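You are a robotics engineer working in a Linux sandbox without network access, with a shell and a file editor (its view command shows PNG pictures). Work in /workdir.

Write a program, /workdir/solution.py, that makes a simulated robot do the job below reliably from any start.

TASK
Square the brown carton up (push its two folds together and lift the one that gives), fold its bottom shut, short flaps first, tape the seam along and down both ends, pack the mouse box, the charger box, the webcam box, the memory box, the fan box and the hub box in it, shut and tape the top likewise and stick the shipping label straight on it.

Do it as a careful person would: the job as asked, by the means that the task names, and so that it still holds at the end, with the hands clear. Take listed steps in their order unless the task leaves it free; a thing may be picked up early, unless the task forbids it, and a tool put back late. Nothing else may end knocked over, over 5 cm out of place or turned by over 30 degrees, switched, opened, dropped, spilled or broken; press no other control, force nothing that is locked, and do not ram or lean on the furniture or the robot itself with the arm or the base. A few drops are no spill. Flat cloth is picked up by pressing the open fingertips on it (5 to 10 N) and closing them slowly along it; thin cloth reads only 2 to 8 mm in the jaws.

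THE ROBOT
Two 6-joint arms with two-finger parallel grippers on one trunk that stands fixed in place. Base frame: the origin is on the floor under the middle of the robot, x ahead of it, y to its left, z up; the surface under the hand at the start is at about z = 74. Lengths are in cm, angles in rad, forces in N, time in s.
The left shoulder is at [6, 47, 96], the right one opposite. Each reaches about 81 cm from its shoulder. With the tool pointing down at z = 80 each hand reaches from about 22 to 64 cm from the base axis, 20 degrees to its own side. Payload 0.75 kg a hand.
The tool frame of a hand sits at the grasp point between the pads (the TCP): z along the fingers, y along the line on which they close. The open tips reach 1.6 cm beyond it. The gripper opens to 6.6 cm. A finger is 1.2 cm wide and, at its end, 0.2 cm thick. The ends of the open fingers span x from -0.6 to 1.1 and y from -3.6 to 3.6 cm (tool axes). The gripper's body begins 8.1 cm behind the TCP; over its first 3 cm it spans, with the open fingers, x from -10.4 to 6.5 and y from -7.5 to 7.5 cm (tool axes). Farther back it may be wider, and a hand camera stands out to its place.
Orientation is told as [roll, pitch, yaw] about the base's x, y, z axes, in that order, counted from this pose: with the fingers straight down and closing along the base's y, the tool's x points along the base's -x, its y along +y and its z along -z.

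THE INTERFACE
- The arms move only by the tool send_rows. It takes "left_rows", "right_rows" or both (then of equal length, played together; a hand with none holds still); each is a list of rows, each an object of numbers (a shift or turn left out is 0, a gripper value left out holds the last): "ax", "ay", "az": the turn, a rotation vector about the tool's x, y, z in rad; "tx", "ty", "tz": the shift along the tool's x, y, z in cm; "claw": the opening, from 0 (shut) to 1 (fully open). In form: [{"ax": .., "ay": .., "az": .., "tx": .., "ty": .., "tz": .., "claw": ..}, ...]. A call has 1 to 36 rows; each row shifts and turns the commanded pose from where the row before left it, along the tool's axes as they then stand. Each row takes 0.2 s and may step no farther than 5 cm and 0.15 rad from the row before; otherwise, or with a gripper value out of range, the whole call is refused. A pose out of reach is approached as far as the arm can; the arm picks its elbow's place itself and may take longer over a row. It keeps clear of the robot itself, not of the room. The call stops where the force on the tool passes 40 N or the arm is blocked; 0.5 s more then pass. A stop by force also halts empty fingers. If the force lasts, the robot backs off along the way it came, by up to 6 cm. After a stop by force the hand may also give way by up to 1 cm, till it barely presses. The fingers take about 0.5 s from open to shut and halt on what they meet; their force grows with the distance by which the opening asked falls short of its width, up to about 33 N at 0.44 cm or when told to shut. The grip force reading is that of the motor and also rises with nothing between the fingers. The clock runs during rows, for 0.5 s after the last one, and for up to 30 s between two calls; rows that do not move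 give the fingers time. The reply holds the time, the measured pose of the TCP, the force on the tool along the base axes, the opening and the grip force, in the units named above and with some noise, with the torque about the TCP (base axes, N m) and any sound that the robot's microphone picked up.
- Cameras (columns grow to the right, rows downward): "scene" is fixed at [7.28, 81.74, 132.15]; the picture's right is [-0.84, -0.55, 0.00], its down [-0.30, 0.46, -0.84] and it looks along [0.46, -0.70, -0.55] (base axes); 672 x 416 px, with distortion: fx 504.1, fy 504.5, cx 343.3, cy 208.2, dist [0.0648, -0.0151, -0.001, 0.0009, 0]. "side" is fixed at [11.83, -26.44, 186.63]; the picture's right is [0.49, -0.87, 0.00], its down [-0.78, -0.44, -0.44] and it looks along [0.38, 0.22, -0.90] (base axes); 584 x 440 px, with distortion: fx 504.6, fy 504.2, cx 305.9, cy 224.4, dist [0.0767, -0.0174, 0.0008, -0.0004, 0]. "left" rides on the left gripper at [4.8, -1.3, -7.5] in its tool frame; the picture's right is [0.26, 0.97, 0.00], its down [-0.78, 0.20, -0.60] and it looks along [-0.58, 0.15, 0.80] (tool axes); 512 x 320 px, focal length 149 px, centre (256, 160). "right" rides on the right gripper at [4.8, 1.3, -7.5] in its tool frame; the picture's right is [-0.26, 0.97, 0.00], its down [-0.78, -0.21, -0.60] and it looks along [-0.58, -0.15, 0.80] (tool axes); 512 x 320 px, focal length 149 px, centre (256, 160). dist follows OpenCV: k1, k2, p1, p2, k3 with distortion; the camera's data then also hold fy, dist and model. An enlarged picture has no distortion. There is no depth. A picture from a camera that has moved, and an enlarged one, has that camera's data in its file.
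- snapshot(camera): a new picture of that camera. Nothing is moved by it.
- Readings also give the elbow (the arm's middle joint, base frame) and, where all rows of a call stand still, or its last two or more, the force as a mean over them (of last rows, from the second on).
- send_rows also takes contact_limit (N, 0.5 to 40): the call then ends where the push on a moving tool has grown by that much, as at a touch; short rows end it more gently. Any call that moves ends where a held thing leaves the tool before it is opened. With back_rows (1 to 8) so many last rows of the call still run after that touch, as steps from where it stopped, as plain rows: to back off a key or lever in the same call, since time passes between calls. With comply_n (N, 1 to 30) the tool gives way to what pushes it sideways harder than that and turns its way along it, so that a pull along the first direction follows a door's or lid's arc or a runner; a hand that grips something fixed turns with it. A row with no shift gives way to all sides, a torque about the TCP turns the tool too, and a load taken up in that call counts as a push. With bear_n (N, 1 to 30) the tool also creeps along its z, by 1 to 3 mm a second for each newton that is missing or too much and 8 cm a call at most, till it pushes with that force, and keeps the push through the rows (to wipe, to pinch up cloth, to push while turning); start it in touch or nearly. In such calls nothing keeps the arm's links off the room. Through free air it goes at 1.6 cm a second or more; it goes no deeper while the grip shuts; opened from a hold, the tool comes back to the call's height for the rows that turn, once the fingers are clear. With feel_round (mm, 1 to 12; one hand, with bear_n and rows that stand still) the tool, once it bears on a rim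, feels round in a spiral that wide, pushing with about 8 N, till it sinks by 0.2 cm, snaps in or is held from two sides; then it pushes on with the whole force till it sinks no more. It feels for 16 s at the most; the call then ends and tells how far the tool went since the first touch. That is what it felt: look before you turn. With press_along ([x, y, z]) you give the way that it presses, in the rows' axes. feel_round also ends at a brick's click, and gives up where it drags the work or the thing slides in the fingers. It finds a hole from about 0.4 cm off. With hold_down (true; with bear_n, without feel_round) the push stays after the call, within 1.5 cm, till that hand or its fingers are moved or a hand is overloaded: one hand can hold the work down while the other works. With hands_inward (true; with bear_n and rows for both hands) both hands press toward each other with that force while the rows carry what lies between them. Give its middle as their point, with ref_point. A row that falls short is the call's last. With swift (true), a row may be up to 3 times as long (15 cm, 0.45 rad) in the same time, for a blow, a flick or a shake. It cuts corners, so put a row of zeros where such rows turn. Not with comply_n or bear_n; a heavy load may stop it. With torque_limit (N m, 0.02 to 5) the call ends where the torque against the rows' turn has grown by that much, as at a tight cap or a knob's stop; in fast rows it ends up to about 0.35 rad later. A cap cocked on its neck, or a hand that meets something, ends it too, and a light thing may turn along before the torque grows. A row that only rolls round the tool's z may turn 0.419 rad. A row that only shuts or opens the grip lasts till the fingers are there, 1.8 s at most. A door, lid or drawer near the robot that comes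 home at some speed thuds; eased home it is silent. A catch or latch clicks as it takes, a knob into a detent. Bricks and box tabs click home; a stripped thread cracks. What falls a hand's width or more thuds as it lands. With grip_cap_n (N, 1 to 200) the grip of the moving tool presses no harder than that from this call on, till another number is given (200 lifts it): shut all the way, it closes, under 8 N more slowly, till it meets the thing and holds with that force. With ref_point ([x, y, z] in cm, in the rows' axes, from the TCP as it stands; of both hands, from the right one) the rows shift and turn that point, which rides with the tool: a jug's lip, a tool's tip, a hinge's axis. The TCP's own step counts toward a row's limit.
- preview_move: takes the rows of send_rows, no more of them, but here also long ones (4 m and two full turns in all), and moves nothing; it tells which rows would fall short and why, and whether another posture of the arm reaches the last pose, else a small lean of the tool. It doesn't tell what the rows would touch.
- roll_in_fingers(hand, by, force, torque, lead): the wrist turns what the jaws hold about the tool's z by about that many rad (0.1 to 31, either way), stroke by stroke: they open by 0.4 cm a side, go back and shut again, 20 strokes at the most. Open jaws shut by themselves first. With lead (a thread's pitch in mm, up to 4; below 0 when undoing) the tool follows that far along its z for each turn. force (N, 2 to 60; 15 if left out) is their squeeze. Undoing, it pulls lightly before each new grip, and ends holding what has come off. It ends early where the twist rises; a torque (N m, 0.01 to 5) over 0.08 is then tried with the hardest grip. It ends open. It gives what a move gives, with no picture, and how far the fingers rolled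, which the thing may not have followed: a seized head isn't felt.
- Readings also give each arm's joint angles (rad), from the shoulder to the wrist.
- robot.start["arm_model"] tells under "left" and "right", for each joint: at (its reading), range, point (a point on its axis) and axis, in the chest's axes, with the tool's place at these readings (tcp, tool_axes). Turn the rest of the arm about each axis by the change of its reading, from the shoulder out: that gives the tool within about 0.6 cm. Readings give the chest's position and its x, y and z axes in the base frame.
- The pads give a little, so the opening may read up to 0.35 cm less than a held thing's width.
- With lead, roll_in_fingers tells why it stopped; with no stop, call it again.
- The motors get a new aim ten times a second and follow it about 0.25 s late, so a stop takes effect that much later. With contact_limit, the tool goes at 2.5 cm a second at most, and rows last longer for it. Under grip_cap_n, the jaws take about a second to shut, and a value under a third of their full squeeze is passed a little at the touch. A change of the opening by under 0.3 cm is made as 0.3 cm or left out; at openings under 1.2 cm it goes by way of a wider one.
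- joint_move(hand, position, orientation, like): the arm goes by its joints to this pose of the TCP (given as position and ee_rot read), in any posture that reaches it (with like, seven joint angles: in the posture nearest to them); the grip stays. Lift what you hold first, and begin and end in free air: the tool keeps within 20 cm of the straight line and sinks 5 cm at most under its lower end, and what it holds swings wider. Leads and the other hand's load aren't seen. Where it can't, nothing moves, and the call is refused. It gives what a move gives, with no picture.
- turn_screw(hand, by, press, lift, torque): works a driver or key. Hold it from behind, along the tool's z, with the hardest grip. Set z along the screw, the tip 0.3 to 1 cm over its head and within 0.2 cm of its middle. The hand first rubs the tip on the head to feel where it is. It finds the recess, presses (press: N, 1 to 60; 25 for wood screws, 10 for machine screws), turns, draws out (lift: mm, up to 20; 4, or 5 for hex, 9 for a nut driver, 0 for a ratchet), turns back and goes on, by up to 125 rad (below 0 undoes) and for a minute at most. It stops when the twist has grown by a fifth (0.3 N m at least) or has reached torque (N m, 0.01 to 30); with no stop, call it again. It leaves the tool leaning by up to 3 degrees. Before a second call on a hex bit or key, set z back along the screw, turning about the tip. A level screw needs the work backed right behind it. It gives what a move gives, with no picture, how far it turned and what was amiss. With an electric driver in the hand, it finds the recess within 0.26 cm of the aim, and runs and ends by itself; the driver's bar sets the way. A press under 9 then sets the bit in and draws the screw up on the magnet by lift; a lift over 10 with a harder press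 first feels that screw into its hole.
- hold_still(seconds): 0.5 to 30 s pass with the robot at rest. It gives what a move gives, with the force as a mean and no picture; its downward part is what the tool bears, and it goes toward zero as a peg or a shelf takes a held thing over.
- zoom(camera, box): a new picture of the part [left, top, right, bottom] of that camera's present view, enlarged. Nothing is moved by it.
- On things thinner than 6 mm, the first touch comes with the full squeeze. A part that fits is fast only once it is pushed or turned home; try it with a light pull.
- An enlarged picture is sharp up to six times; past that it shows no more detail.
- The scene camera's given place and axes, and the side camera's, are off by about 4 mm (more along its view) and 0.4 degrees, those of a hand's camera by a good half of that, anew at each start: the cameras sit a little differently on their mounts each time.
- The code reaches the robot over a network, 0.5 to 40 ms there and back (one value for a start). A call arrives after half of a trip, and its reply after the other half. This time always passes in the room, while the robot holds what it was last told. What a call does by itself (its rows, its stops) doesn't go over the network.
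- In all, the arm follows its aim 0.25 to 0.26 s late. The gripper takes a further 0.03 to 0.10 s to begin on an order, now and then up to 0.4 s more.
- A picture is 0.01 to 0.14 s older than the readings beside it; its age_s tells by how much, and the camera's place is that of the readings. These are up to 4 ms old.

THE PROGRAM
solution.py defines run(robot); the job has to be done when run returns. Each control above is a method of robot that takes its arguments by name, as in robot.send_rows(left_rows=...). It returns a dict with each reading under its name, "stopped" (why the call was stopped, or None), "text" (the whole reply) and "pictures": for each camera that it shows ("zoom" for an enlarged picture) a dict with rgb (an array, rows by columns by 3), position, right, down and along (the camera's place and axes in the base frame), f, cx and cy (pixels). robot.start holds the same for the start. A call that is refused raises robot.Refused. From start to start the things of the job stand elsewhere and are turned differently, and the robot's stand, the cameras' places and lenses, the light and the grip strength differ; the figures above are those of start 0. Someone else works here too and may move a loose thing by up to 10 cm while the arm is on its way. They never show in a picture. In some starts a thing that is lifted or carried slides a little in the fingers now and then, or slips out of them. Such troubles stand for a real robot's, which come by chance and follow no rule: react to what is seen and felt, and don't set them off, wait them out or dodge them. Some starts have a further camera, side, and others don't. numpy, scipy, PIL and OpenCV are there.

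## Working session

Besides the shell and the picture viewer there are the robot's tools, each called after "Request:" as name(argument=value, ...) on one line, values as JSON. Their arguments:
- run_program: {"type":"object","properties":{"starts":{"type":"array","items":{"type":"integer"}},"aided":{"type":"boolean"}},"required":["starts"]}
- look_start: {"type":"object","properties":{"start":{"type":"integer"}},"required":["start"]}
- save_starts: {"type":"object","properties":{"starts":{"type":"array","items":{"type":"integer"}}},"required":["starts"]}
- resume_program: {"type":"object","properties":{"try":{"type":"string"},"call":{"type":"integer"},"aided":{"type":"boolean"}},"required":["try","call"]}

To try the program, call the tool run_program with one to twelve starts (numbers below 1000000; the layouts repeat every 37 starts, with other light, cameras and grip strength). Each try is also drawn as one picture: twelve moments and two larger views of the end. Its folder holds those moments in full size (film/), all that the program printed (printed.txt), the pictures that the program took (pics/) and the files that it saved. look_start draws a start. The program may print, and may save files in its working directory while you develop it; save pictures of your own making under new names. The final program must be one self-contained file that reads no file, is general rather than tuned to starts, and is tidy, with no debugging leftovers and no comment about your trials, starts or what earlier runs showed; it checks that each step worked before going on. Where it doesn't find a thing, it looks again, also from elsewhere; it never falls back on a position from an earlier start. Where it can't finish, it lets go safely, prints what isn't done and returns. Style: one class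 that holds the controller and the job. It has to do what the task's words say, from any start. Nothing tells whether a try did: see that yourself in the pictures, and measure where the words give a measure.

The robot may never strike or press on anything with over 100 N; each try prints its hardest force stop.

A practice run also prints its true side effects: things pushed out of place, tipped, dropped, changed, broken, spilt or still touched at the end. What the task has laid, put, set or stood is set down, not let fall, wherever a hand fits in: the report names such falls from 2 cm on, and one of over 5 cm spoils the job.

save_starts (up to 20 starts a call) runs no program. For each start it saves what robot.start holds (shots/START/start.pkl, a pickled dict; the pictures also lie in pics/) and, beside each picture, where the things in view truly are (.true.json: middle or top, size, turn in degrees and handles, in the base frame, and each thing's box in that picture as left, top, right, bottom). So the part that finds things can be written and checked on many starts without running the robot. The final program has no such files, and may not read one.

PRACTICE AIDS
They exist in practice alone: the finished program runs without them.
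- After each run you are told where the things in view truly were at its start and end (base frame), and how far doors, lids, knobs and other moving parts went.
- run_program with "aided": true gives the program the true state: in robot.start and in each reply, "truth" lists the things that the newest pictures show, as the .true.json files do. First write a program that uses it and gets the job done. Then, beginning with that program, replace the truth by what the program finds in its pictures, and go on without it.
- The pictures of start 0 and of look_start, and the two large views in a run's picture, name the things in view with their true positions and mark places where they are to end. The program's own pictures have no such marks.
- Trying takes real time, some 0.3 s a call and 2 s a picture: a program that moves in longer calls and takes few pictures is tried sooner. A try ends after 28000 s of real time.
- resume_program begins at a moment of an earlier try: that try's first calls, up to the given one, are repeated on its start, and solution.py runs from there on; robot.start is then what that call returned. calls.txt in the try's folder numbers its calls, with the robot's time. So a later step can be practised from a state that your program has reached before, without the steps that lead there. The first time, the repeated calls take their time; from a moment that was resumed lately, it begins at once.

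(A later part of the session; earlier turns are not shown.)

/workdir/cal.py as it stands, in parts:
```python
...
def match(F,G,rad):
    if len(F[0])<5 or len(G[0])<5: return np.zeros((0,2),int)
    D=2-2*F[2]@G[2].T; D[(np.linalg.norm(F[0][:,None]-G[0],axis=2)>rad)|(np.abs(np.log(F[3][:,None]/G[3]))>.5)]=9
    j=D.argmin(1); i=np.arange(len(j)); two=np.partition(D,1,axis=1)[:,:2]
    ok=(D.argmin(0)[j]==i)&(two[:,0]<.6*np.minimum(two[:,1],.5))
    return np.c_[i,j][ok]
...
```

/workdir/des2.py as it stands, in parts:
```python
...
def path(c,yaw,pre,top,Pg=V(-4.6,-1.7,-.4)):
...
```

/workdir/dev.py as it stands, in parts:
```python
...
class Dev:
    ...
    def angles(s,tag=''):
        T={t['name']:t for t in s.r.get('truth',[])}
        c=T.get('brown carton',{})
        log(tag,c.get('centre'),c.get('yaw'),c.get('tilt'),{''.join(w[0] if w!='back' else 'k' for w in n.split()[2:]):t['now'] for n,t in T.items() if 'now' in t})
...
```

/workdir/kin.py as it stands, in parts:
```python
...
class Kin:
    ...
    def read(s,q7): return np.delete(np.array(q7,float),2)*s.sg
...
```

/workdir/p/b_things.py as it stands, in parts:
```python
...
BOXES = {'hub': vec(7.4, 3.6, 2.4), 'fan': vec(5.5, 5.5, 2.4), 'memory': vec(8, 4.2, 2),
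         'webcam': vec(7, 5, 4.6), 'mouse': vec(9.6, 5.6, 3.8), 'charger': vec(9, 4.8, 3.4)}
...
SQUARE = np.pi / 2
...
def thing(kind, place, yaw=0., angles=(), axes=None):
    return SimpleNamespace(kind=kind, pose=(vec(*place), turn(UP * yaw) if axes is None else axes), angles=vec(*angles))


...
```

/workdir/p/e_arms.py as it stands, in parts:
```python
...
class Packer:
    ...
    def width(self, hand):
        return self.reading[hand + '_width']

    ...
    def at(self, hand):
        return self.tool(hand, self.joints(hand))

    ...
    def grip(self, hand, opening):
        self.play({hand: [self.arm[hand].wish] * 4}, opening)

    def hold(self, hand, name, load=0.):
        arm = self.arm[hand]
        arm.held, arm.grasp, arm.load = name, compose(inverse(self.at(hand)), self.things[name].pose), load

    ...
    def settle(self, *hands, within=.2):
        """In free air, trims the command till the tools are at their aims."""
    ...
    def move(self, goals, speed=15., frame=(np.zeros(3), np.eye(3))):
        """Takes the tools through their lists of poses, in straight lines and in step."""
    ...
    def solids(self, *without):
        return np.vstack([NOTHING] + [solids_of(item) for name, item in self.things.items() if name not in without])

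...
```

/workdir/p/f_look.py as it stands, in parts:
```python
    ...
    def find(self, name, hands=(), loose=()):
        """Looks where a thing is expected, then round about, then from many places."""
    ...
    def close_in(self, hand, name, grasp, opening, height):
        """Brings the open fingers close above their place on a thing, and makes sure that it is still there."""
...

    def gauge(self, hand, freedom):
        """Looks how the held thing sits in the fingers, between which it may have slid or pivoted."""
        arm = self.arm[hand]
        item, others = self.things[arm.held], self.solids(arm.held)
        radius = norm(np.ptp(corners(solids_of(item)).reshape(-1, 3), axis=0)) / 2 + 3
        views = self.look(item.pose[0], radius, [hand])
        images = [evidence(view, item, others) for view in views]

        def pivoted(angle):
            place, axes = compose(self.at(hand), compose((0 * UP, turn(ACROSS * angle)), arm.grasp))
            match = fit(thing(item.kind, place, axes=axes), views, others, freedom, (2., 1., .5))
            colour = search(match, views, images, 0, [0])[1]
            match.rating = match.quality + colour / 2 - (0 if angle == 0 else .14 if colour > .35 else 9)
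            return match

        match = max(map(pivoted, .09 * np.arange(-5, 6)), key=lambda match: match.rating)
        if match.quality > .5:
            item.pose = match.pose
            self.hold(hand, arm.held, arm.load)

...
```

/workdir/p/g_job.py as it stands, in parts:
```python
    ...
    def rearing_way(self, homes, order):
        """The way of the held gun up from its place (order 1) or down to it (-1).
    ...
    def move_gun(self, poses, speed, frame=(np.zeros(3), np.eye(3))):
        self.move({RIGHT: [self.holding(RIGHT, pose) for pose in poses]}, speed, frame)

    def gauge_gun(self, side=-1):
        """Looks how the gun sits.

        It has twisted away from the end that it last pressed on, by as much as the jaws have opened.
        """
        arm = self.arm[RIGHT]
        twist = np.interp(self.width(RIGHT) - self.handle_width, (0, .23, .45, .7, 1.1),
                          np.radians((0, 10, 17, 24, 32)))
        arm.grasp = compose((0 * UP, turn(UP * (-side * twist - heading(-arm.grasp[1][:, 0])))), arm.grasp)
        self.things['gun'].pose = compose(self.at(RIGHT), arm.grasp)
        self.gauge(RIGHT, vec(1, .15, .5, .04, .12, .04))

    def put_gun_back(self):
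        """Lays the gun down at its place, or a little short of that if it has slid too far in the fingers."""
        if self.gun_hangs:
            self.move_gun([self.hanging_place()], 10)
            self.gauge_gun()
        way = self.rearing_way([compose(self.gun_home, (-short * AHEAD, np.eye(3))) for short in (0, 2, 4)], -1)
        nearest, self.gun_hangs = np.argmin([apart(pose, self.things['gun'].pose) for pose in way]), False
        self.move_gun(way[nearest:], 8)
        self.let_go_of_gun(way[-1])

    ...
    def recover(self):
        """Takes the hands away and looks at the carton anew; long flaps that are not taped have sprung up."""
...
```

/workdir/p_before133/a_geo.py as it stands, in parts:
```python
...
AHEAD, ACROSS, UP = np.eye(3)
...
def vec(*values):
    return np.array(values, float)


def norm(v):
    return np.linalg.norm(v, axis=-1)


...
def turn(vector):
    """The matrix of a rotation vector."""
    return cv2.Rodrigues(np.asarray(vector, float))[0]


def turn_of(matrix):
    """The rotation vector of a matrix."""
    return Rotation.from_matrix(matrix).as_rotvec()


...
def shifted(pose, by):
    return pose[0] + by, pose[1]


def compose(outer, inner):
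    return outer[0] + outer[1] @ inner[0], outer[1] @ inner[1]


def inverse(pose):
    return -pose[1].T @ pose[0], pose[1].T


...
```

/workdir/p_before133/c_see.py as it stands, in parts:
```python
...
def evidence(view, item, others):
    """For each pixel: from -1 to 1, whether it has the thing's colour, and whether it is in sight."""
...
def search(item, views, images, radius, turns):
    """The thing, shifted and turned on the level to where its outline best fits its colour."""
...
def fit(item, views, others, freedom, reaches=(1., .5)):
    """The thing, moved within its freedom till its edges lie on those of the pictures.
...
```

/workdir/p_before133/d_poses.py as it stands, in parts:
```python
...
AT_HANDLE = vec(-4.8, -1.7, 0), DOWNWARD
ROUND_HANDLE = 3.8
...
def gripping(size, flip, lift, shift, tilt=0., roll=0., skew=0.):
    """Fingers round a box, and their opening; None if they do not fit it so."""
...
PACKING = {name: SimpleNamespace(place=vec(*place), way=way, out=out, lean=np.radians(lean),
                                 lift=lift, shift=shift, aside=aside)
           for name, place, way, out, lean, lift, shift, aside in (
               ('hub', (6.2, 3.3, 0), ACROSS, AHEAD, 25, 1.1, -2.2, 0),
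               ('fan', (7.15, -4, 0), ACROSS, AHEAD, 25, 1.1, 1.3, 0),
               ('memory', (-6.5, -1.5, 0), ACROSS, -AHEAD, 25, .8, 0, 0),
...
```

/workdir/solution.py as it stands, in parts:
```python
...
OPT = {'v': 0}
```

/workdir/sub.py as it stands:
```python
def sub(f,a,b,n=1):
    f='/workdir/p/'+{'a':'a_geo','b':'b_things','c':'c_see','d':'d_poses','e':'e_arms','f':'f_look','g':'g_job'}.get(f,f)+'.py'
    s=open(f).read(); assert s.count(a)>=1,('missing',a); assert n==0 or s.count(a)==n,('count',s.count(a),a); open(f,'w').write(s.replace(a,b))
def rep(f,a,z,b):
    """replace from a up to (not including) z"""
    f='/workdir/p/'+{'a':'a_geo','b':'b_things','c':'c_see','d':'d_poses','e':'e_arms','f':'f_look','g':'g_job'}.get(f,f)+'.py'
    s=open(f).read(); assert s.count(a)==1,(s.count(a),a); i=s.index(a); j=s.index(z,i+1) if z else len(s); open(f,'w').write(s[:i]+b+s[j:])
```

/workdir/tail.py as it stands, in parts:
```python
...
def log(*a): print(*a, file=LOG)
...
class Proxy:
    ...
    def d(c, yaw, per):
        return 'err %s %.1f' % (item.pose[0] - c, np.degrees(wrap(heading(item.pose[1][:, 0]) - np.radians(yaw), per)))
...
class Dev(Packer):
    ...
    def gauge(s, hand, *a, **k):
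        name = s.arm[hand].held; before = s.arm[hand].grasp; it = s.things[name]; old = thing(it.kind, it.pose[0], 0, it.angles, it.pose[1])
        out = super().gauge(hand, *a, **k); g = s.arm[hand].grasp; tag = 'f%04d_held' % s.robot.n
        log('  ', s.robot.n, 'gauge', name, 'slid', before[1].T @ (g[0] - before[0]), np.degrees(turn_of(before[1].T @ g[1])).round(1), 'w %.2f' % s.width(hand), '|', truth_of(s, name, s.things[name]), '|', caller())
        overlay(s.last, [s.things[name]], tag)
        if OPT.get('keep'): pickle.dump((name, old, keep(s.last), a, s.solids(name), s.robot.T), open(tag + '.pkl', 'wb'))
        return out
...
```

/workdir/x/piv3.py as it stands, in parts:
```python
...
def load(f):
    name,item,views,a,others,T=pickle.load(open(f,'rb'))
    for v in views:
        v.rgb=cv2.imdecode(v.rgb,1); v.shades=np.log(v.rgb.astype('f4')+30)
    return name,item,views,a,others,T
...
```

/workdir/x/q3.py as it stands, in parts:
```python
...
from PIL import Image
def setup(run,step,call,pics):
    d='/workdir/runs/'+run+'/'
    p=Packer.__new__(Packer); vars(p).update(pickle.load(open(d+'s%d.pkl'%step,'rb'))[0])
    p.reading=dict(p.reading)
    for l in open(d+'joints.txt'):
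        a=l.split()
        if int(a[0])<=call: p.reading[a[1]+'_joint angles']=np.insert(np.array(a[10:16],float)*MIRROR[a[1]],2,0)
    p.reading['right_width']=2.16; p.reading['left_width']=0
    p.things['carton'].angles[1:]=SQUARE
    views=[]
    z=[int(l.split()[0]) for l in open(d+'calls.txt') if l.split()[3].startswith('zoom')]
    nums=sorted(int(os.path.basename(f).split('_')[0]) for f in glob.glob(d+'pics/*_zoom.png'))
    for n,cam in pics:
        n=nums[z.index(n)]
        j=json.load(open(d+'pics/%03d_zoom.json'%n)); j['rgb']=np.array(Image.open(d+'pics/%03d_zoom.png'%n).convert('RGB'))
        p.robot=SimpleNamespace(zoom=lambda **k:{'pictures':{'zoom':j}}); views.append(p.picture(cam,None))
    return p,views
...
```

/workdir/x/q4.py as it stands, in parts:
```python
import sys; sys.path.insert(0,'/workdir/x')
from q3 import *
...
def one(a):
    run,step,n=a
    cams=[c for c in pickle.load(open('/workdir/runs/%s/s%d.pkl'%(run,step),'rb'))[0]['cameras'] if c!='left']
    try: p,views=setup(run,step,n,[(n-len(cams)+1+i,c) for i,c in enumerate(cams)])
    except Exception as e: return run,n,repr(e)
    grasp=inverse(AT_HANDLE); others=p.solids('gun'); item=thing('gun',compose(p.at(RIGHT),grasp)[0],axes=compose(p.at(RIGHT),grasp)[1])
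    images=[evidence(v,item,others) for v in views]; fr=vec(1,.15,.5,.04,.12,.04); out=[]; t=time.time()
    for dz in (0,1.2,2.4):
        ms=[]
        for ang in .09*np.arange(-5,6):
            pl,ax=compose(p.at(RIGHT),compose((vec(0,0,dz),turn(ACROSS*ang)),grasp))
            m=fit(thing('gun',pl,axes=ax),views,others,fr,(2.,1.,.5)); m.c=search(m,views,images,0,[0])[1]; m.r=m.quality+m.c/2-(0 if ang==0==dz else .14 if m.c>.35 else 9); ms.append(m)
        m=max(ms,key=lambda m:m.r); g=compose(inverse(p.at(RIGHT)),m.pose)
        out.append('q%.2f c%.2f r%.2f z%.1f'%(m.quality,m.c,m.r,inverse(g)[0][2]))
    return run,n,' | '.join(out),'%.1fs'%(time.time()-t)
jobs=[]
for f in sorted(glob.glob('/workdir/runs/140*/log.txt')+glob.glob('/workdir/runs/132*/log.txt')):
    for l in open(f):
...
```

```bash
cd /workdir; cat > /tmp/e2.py <<'EOF'
from sub import *
sub('f', "def gauge(self, hand, freedom):", "def gauge(self, hand, freedom, slides=(0,)):")
sub('f', '''        def pivoted(angle):
            place, axes = compose(self.at(hand), compose((0 * UP, turn(ACROSS * angle)), arm.grasp))
''', '''        def displaced(angle, slide):
            place, axes = compose(self.at(hand), compose((slide * UP, turn(ACROSS * angle)), arm.grasp))
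''')
sub('f', "(0 if angle == 0 else .14", "(0 if angle == slide == 0 else .14")
sub('f', "        match = max(map(pivoted, .09 * np.arange(-5, 6)), key=lambda match: match.rating)\n",
 "        matches = (displaced(angle, slide) for angle in .09 * np.arange(-5, 6) for slide in slides)\n        match = max(matches, key=lambda match: match.rating)\n")
sub('g', "self.gauge(RIGHT, vec(1, .15, .5, .04, .12, .04))", "self.gauge(RIGHT, vec(1, .15, .5, .04, .12, .04), (0, 1.2, 2.4))")
sub('g', '''        self.gauge_gun()
        self.find('carton')
''', '''        self.gauge_gun()
        if inverse(self.arm[RIGHT].grasp)[0][2] > 1.1:
            raise RuntimeError('the tape gun has slid toward the fingertips')
        self.find('carton')
''')
EOF
PYTHONPATH=. python3 /tmp/e2.py; cat > x/shallow.py <<'EOF'
if OPT.get('rec', 1): s.recover()
real = s.take_gun; count = [0]
def take_gun():
    if count[0]: return real()
    count[0] = 1
    frame = s.close_in(RIGHT, 'gun', AT_HANDLE, ROUND_HANDLE, 5)
    s.move({RIGHT: [shifted(AT_HANDLE, OPT.get('dz', 23) / 10 * UP)]}, 6, frame); s.settle(RIGHT, within=.3); s.grip(RIGHT, 0)
    s.handle_width = s.width(RIGHT); s.hold(RIGHT, 'gun', 4.4)
    s.move_gun(s.rearing_way([s.things['gun'].pose], 1)[1:], 8); s.gun_hangs = True
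    s.arm[RIGHT].grasp = inverse(AT_HANDLE)
s.take_gun = take_gun
EOF
./build v=0 state=/workdir/runs/133_start455/e304.pkl from=5 to=6 pre=shallow dz=21; awk '/STEP 9/,/STEP 10/' runs/140_start460/log.txt | cut -c1-190 | head -24; awk '/STEP 12/,/STEP 13/' runs/140_start460/log.txt | cut -c1-190 | grep -E "gauge|ERROR|carton"
```

```text
STEP 9 pack the fan box  call 451 t 729 real 758
   455 spot fan fan [36.49 37.54 75.2 ] yaw -81.8 q0.96 c0.74 moved 0.1 | err [0.39 0.14 0.  ] 0.2 tilt 0 | hover:1305 close_in:1313 take_box:1482
   460 spot fan fan [36.47 37.5  75.2 ] yaw -81.8 q0.99 c0.78 moved 0.0 | err [0.37 0.1  0.  ] 0.2 tilt 0 | close_in:1316 take_box:1482 pack:1589
   467 spot carton crate [37.47  8.31 79.2 ] yaw 1.2 [  0.   0.   0. -89. -90.] q0.91 c0.41 moved 0.0 | err [0.55 0.06 0.  ] -0.8 bab=90 bat=-89 baw=89 frb=90 leb=90 let=1 lew=91 rib=90 rit=
   471 gauge fan slid [ 0.64 -0.01  0.42] [ 0.5 -0.4  0.2] w 5.23 | err [-0.46  0.22  1.68] -0.5 tilt 44 | pack:1597
ERROR 9 486 RuntimeError('the fan box does not go down into the carton') ['pack:1606', 'lower_into_carton:1619']
RECOVER 486
   502 spot fan fan [59.77 62.83 75.2 ] yaw 59.6 q0.99 c0.71 moved 0.3 | err [0.37 0.13 0.  ] 0.6 tilt 0 | set_box_down:1514 free_hand:2239 recover:2271
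   509 spot carton crate [37.72  7.96 79.2 ] yaw 1.3 [  0.   1.  -1. -89. -90.] q0.92 c0.46 moved 0.4 | err [0.61 0.11 0.  ] -0.7 bat=-89 | recover:2279 recover:2416 <genexpr>:2300
STEP 9 pack the fan box  call 509 t 796 real 823
   513 spot fan fan [59.74 62.85 75.2 ] yaw 59.5 q0.99 c0.68 moved 0.0 | err [0.34 0.15 0.  ] 0.5 tilt 0 | hover:1305 close_in:1313 take_box:1482
   517 spot fan fan [59.77 62.79 75.2 ] yaw 59.4 q0.99 c0.76 moved 0.1 | err [0.37 0.09 0.  ] 0.4 tilt 0 | close_in:1316 take_box:1482 pack:1589
   524 spot carton crate [37.71  7.97 79.2 ] yaw 1.3 [  0.   1.  -1. -89. -90.] q0.91 c0.42 moved 0.0 | err [0.59 0.13 0.  ] -0.7 bab=90 bat=-89 baw=89 leb=90 let=1 lew=91 rib=90 rit=0 riw=9
   528 gauge fan slid [-0.19  0.01 -0.06] [ 0.1  0.2 -0.3] w 5.21 | err [ 0.38  0.08 -0.03] -1.2 tilt 25 | pack:1597
STEP 10 pack the memory box  call 550 t 834 real 862
   659 spot carton crate [37.56  8.96 79.2 ] yaw 0.2 [  0.   1.  -1. -89. -90.] q0.89 c0.42 moved 0.1 | err [0.58 0.11 0.  ] -0.8 bab=90 bat=-89 baw=89 leb=90 let=1 lew=91 rib=90 rit=0 riw=9
   663 gauge mouse slid [ 0.11 -0.02 -0.6 ] [-0.1 -2.5  0.1] w 5.45 | err [ 0.4   0.08 -0.07] 0.4 tilt 2 | pack:1597
ERROR 12 678 RuntimeError('the mouse box does not go down into the carton') ['pack:1606', 'lower_into_carton:1619']
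   699 spot carton crate [37.83  8.57 79.2 ] yaw 0.2 [  0.   1.  -0. -89. -89.] q0.90 c0.48 moved 0.5 | err [0.55 0.12 0.  ] -0.8 bat=-89 baw=89 | recover:2279 recover:2416 <genexpr>:2300
   716 spot carton crate [37.84  8.52 79.2 ] yaw 0.1 [  0.   1.  -0. -89. -89.] q0.89 c0.41 moved 0.1 | err [0.56 0.07 0.  ] -0.9 bab=90 bat=-89 baw=89 leb=90 let=1 lew=91 rib=90 rit=0 riw=9
   720 gauge mouse slid [-0.05 -0.04  0.03] [ 0.3  0.  -0.2] w 5.45 | err [0.45 0.02 0.05] 0.1 tilt 0 | pack:1597
```

Request:
resume_program(try="133_start455", call=304, aided=true)

```text
start 455: the program ran to its end; ended at 818 s after 213 calls; force stops 0; side effects: none; picture: runs/141_start455/film.png
truly, at the start (base frame, cm): brown carton middle [43.0, 13.0, 74.2], turned -90.0 degrees; mouse box middle [31.7, 37.5, 75.9], turned -166.0 degrees; brown carton inside top [38.5, 13.0, 82.3], turned -90.0 degrees; charger box middle [34.0, 50.0, 75.7], turned -77.0 degrees; webcam box middle [46.8, 29.4, 76.3], turned -106.0 degrees; memory box middle [62.6, 34.1, 75.0], turned -77.0 degrees; fan box middle [65.3, 11.9, 75.2], turned 164.0 degrees; hub box middle [56.7, 46.6, 75.2], turned -32.0 degrees; shipping label middle [53.5, -37.5, 81.5], turned -90.0 degrees; brown carton back bottom flap middle [33.9, -3.0, 75.1], turned to 0.0 degrees (shut 90.0, open 0.0); brown carton front bottom flap middle [33.9, 13.0, 74.2], turned to 0.0 degrees (shut 90.0, open 0.0); brown carton back wall middle [43.0, -3.0, 75.1], turned to 178.0 degrees (shut 90.0, open 0.0); brown carton left bottom flap middle [34.3, 16.0, 74.8], turned to 0.0 degrees (shut 90.0, open 0.0); brown carton left wall middle [43.0, 16.0, 74.8], turned to 2.0 degrees (shut 90.0, open 0.0);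 brown carton back top flap middle [52.1, -3.0, 75.1], turned to 0.0 degrees (shut 90.0, open 0.0); brown carton front top flap middle [52.1, 13.0, 74.2], turned to 0.0 degrees (shut 90.0, open 0.0)
truly, at the end (base frame, cm): brown carton middle [38.3, -7.4, 87.1], turned -2.0 degrees; mouse box middle [55.0, 58.1, 75.9], turned 0.0 degrees; brown carton inside top [38.6, 0.7, 91.6], turned -2.0 degrees; charger box middle [34.0, 50.0, 75.7], turned -77.0 degrees; webcam box middle [44.6, 59.8, 76.3], turned 30.0 degrees; memory box middle [34.0, 58.3, 75.0], turned -90.0 degrees; fan box middle [47.8, 50.8, 75.2], turned -150.0 degrees; hub box middle [56.7, 46.6, 75.2], turned -32.0 degrees; shipping label middle [53.5, -37.5, 81.5], turned -90.0 degrees; label feeder middle [56.1, -37.5, 77.7], turned -90.0 degrees
truly, parts that move: brown carton back bottom flap turns from 90 (shut) to 0 (open) degrees: 0 at the start, 0 to 90.3 on the way, 90.3 at the end; brown carton front bottom flap turns from 90 (shut) to 0 (open) degrees: 0 at the start, 0 to 90.3 on the way, 90.2 at the end; brown carton back wall turns from 90 (shut) to 0 (open) degrees: 178 at the start, 87.7 to 178 on the way, 87.7 at the end; brown carton left bottom flap turns from 90 (shut) to 0 (open) degrees: 0 at the start, 0 to 90.2 on the way, 90 at the end; brown carton left wall turns from 90 (shut) to 0 (open) degrees: 2 at the start, 2 to 92.3 on the way, 92.3 at the end; brown carton back top flap turns from 90 (shut) to 0 (open) degrees: 0 at the start, 0 to 0 on the way, 0 at the end; brown carton front top flap turns from 90 (shut) to 0 (open) degrees: 0 at the start, -0.1 to 1.3 on the way, -0.1 at the end; brown carton right bottom flap turns from 90 (shut) to 0 (open) degrees: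 90 at the start, 87.9 to 90 on the way, 90 at the end
Trouble: the tape gun has slid toward the fingertips
```

```bash
cd /workdir; cut -c1-190 runs/141_start455/log.txt | grep -v "spot carton" | grep -v MISS | grep -v heard | tail -n +6 | head -40
```

```text
STEP 5 shut and tape the bottom  call 341 t 568 real 64
   368 spot gun gun [ 45.23 -22.21  76.9 ] yaw 0.7 q0.92 c0.24 moved 0.0 | err [0.33 0.29 0.  ] -0.3 tilt 0 | hover:1305 close_in:1313 take_gun:6
   373 spot gun gun [ 45.24 -22.21  76.9 ] yaw 0.8 q0.94 c0.24 moved 0.0 | err [0.34 0.29 0.  ] -0.2 tilt 0 | close_in:1316 take_gun:6 tape_seam:2127
   380 gauge gun slid [-0.15  0.29 -1.82] [-0.3 -2.4  0.9] w 2.17 | err [ 0.17 -0.02 -0.11] -6.9 tilt 89 | gauge_gun:2010 run_tape:2101 tape_seam:2128
ERROR 5 380 RuntimeError('the tape gun has slid toward the fingertips') ['tape_seam:2128', 'run_tape:2103']
RECOVER 380
   389 gauge gun slid [0.01 0.06 0.11] [0.5 1.8 0.4] w 2.17 | err [ 0.31  0.05 -0.11] 2.5 tilt 92 | gauge_gun:2010 put_gun_back:2016 free_hand:2239
   395 spot gun gun [ 45.38 -22.15  76.9 ] yaw -0.4 q0.93 c0.27 moved 0.3 | err [0.28 0.35 0.  ] -0.4 tilt 0 | let_go_of_gun:1975 put_gun_back:2020 free_hand:2239
STEP 5 shut and tape the bottom  call 399 t 644 real 136
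   426 spot gun gun [ 45.38 -22.23  76.9 ] yaw 0.1 q0.93 c0.24 moved 0.1 | err [0.28 0.27 0.  ] 0.1 tilt 0 | hover:1305 close_in:1313 grip_gun:1959
   430 spot gun gun [ 45.38 -22.21  76.9 ] yaw 0.1 q0.93 c0.22 moved 0.0 | err [0.28 0.29 0.  ] 0.1 tilt 0 | close_in:1316 grip_gun:1959 take_gun:1993
   437 gauge gun slid [-0.08  0.16 -0.  ] [0.5 0.7 0.3] w 2.17 | err [ 0.16  0.09 -0.12] -0.1 tilt 91 | gauge_gun:2010 run_tape:2101 tape_seam:2128
   450 gauge gun slid [ 0.26  0.14 -0.12] [1.2 0.7 0.7] w 2.45 | err [ 0.18  0.2  -0.14] -0.9 tilt 91 | gauge_gun:2010 tape_end:2060 run_tape:2105
   456 gauge gun slid [ 0.26 -0.    0.05] [-1.2  1.3  0.8] w 2.17 | err [ 0.11  0.08 -0.15] 3.7 tilt 92 | gauge_gun:2010 tape_end:2068 run_tape:2105
   477 gauge gun slid [ 0.43 -0.12  0.2 ] [-0.2 -1.8  2.1] w 2.54 | err [ 0.15 -0.02  0.17] 0.0 tilt 90 | gauge_gun:2010 tape_end:2060 run_tape:2118
   483 gauge gun slid [ 0.14  0.03 -0.04] [ 0.3 -0.1  0.6] w 2.60 | err [ 0.17  0.03 -0.03] 0.2 tilt 89 | gauge_gun:2010 tape_end:2060 run_tape:2118
   489 gauge gun slid [ 0.09  0.1  -0.07] [-0.8  0.4  0.5] w 2.57 | err [ 0.14 -0.05 -0.11] 0.9 tilt 89 | gauge_gun:2010 tape_end:2068 run_tape:2118
   496 gauge gun slid [0.12 0.18 0.08] [-0.   0.5 -0.4] w 2.17 | err [ 0.26 -0.02 -0.04] 1.1 tilt 91 | gauge_gun:2010 put_gun_back:2016 tape_seam:2129
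   503 spot gun gun [ 45.68 -22.12  76.9 ] yaw 0.3 q0.95 c0.25 moved 0.6 | err [0.28 0.28 0.  ] 0.3 tilt 0 | let_go_of_gun:1975 put_gun_back:2020 tape_seam:2129
   tape [0.16 0.16 0.15 0.36 0.36 0.37 0.17 0.14 0.16 0.17 0.16 0.18 0.22 0.24 0.26 0.27 0.29]
END call 517 t 818 real 293
```

```bash
cd /workdir; cat > x/q5.py <<'EOF'
import sys; sys.path.insert(0,'/workdir/x')
from q3 import *
from multiprocessing import Pool
def one(a):
    run,step,n,name,line=a
    cams=[c for c in pickle.load(open('/workdir/runs/%s/s%d.pkl'%(run,step),'rb'))[0]['cameras'] if c!='right']
    import q3
    try: p,views=setup(run,step,n,[(n-len(cams)+1+i,c) for i,c in enumerate(cams)],name)
    except Exception as e: return run,n,repr(e)
    plan=PACKING[name]; grasp=inverse(gripping(BOXES[name],2,plan.lift,plan.shift)[0]); others=p.solids(name); item=thing(name,compose(p.at(LEFT),grasp)[0],axes=compose(p.at(LEFT),grasp)[1])
    images=[evidence(v,item,others) for v in views]; fr=vec(.7, .05, .7, .02, .15, .02); out=[]; best=[]
    for dz in (0,1.2):
        ms=[]
        for ang in .09*np.arange(-5,6):
            pl,ax=compose(p.at(LEFT),compose((vec(0,0,dz),turn(ACROSS*ang)),grasp))
            m=fit(thing(name,pl,axes=ax),views,others,fr,(2.,1.,.5)); m.c=search(m,views,images,0,[0])[1]; m.r=m.quality+m.c/2-(0 if ang==0==dz else .14 if m.c>.35 else 9); ms.append(m)
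        m=max(ms,key=lambda m:m.r); g=compose(inverse(p.at(LEFT)),m.pose); best.append(m.r)
        out.append('q%.2f c%.2f r%.2f d%.1f a%.0f'%(m.quality,m.c,m.r,norm(g[0]-grasp[0]),np.degrees(norm(turn_of(g[1]@grasp[1].T)))))
    return run[4:],n,name,' | '.join(out),'%.2f'%(best[0]-best[1]),line
jobs=[]
for f in sorted(glob.glob('/workdir/runs/140*/log.txt')+glob.glob('/workdir/runs/129*/log.txt')):
    for l in open(f):
        if l.startswith('STEP'): step=int(l.split()[1])
        if ' gauge ' in l and 'gauge gun' not in l: jobs.append((f.split('/')[-2],step,int(l.split()[0]),l.split()[2],l.split('|')[1]))
with Pool(2) as P:
    R=P.map(one,jobs)
print(len(R))
for r in R:
    if len(r)<4 or float(r[4])<.12 or float(r[3].split()[2][1:])<.8: print(*r)
EOF
python3 - <<'EOF'
s=open('/workdir/x/q3.py').read()
s=s.replace("def setup(run,step,call,pics):","def setup(run,step,call,pics,box=None):").replace("    p.things['carton'].angles[1:]=SQUARE\n","    if box: p.reading['left_width']=BOXES[box][1]\n    else: p.things['carton'].angles[1:]=SQUARE\n")
open('/workdir/x/q3.py','w').write(s)
EOF
time OMP_NUM_THREADS=1 python3 x/q5.py
```

```text
146
start456 532 fan q1.00 c0.44 r1.22 d0.0 a1 | q1.00 c0.55 r1.14 d0.5 a32 0.08  err [ 0.3   0.35 -0.05] -0.7 tilt 25 
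start458 444 fan q0.94 c0.77 r1.19 d0.3 a1 | q1.00 c0.54 r1.13 d0.5 a19 0.06  err [-0.14  0.47 -0.09] -0.2 tilt 25 
start460 471 fan q0.83 c0.32 r0.99 d0.8 a1 | q0.98 c0.63 r1.15 d1.6 a39 -0.16  err [-0.46  0.22  1.68] -0.5 tilt 44 
start465 441 hub q0.92 c0.46 r1.15 d0.2 a1 | q1.00 c0.38 r1.05 d0.8 a10 0.10  err [-0.14 -0.45 -0.22] 0.1 tilt 25 
start466 627 mouse q0.88 c0.75 r1.26 d0.1 a1 | q0.93 c0.75 r1.17 d0.1 a1 0.09  err [-0.19 -0.1  -0.03] 0.5 tilt 0 
start467 645 mouse q0.91 c0.76 r1.29 d0.2 a1 | q0.94 c0.75 r1.17 d0.2 a1 0.11  err [-0.3   0.4  -0.04] 0.8 tilt 0 
real	0m43.116s
user	1m11.192s
sys	0m2.390s
```

```bash
cd /workdir; cat > /tmp/e3.py <<'EOF'
from sub import *
sub('f', "def gauge(self, hand, freedom, slides=(0,)):", "def gauge(self, hand, freedom):")
sub('f', "(0 if angle == slide == 0 else .14 if colour > .35 else 9)", "doubt")
sub('f', "            match.rating = match.quality + colour / 2 - doubt", "            doubt = 0 if angle == slide == 0 else .14 + .07 * slide if colour > .35 else 9\n            match.rating = match.quality + colour / 2 - doubt")
sub('f', "for slide in slides)", "for slide in (0, 1.2, 2.4))")
sub('g', "self.gauge(RIGHT, vec(1, .15, .5, .04, .12, .04), (0, 1.2, 2.4))", "self.gauge(RIGHT, vec(1, .15, .5, .04, .12, .04))")
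EOF
PYTHONPATH=. python3 /tmp/e3.py; sed -i 's/for dz in (0,1.2):/for dz in (0,1.2,2.4):/; s/else .14 if m.c/else .14+.07*dz if m.c/; s/best\[0\]-best\[1\]/best[0]-max(best[1:])/; s/float(r\[4\])<.12/float(r[4])<.17/' x/q5.py; sed -i "s#glob.glob('/workdir/runs/129\*/log.txt')#glob.glob('/workdir/runs/12[89]*/log.txt')#" x/q5.py; OMP_NUM_THREADS=1 python3 x/q5.py | cut -c1-170; sed -n '/def gauge/,/def learn/p' p/f_look.py
```

```text
218
start414 445 fan q1.00 c0.44 r1.22 d0.3 a2 | q1.00 c0.70 r1.13 d0.4 a20 | q0.83 c0.42 r0.73 d1.8 a19 0.09  err [-0.13  0.37  0.22] 0.4 tilt 25 
start417 477 fan q1.00 c0.33 r1.16 d0.1 a1 | q1.00 c0.53 r1.04 d1.8 a16 | q1.00 c0.39 r0.89 d2.7 a16 0.12  err [-0.44  0.2   0.27] -0.2 tilt 25 
start458 444 fan q0.94 c0.77 r1.19 d0.3 a1 | q1.00 c0.54 r1.04 d0.5 a19 | q0.86 c0.31 r-7.98 d1.9 a18 0.14  err [-0.14  0.47 -0.09] -0.2 tilt 25 
start460 471 fan q0.83 c0.32 r0.99 d0.8 a1 | q0.98 c0.63 r1.07 d1.6 a39 | q0.73 c0.42 r0.63 d1.8 a4 -0.07  err [-0.46  0.22  1.68] -0.5 tilt 44 
    def gauge(self, hand, freedom):
        """Looks how the held thing sits in the fingers, between which it may have slid or pivoted."""
        arm = self.arm[hand]
        item, others = self.things[arm.held], self.solids(arm.held)
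        radius = norm(np.ptp(corners(solids_of(item)).reshape(-1, 3), axis=0)) / 2 + 3
        views = self.look(item.pose[0], radius, [hand])
        images = [evidence(view, item, others) for view in views]

        def displaced(angle, slide):
            place, axes = compose(self.at(hand), compose((slide * UP, turn(ACROSS * angle)), arm.grasp))
            match = fit(thing(item.kind, place, axes=axes), views, others, freedom, (2., 1., .5))
            colour = search(match, views, images, 0, [0])[1]
            doubt = 0 if angle == slide == 0 else .14 + .07 * slide if colour > .35 else 9
            match.rating = match.quality + colour / 2 - doubt
            return match

        matches = (displaced(angle, slide) for angle in .09 * np.arange(-5, 6) for slide in (0, 1.2, 2.4))
        match = max(matches, key=lambda match: match.rating)
        if match.quality > .5:
            item.pose = match.pose
            self.hold(hand, arm.held, arm.load)

    def learn_table(self, views, solids):
```

```bash
cd /workdir; for d in runs/09[7-9]_* runs/1[0-2]*_* runs/13[0-2]_* runs/140_*; do n=$(grep -c -E "held thing left|has slid" $d/printed.txt 2>/dev/null); [ "${n:-0}" -gt 0 ] && echo -n "$(basename $d):$n "; done; echo
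./build v=0
```

```text
097_start206:1 098_start210:1 099_start208:1 099_start215:1 099_start221:1 099_start231:1 099_start252:1 105_start231:1 110_start252:1 113_start310:2 116_start313:1 116_start315:1 116_start317:1 116_start321:1 118_start324:1 118_start329:1 122_start336:1 122_start342:1 122_start345:2 122_start347:1 127_start405:1 128_start419:1 129_start422:1 129_start430:1 132_start434:2 132_start435:1 140_start456:1 140_start457:2 140_start463:1 
```

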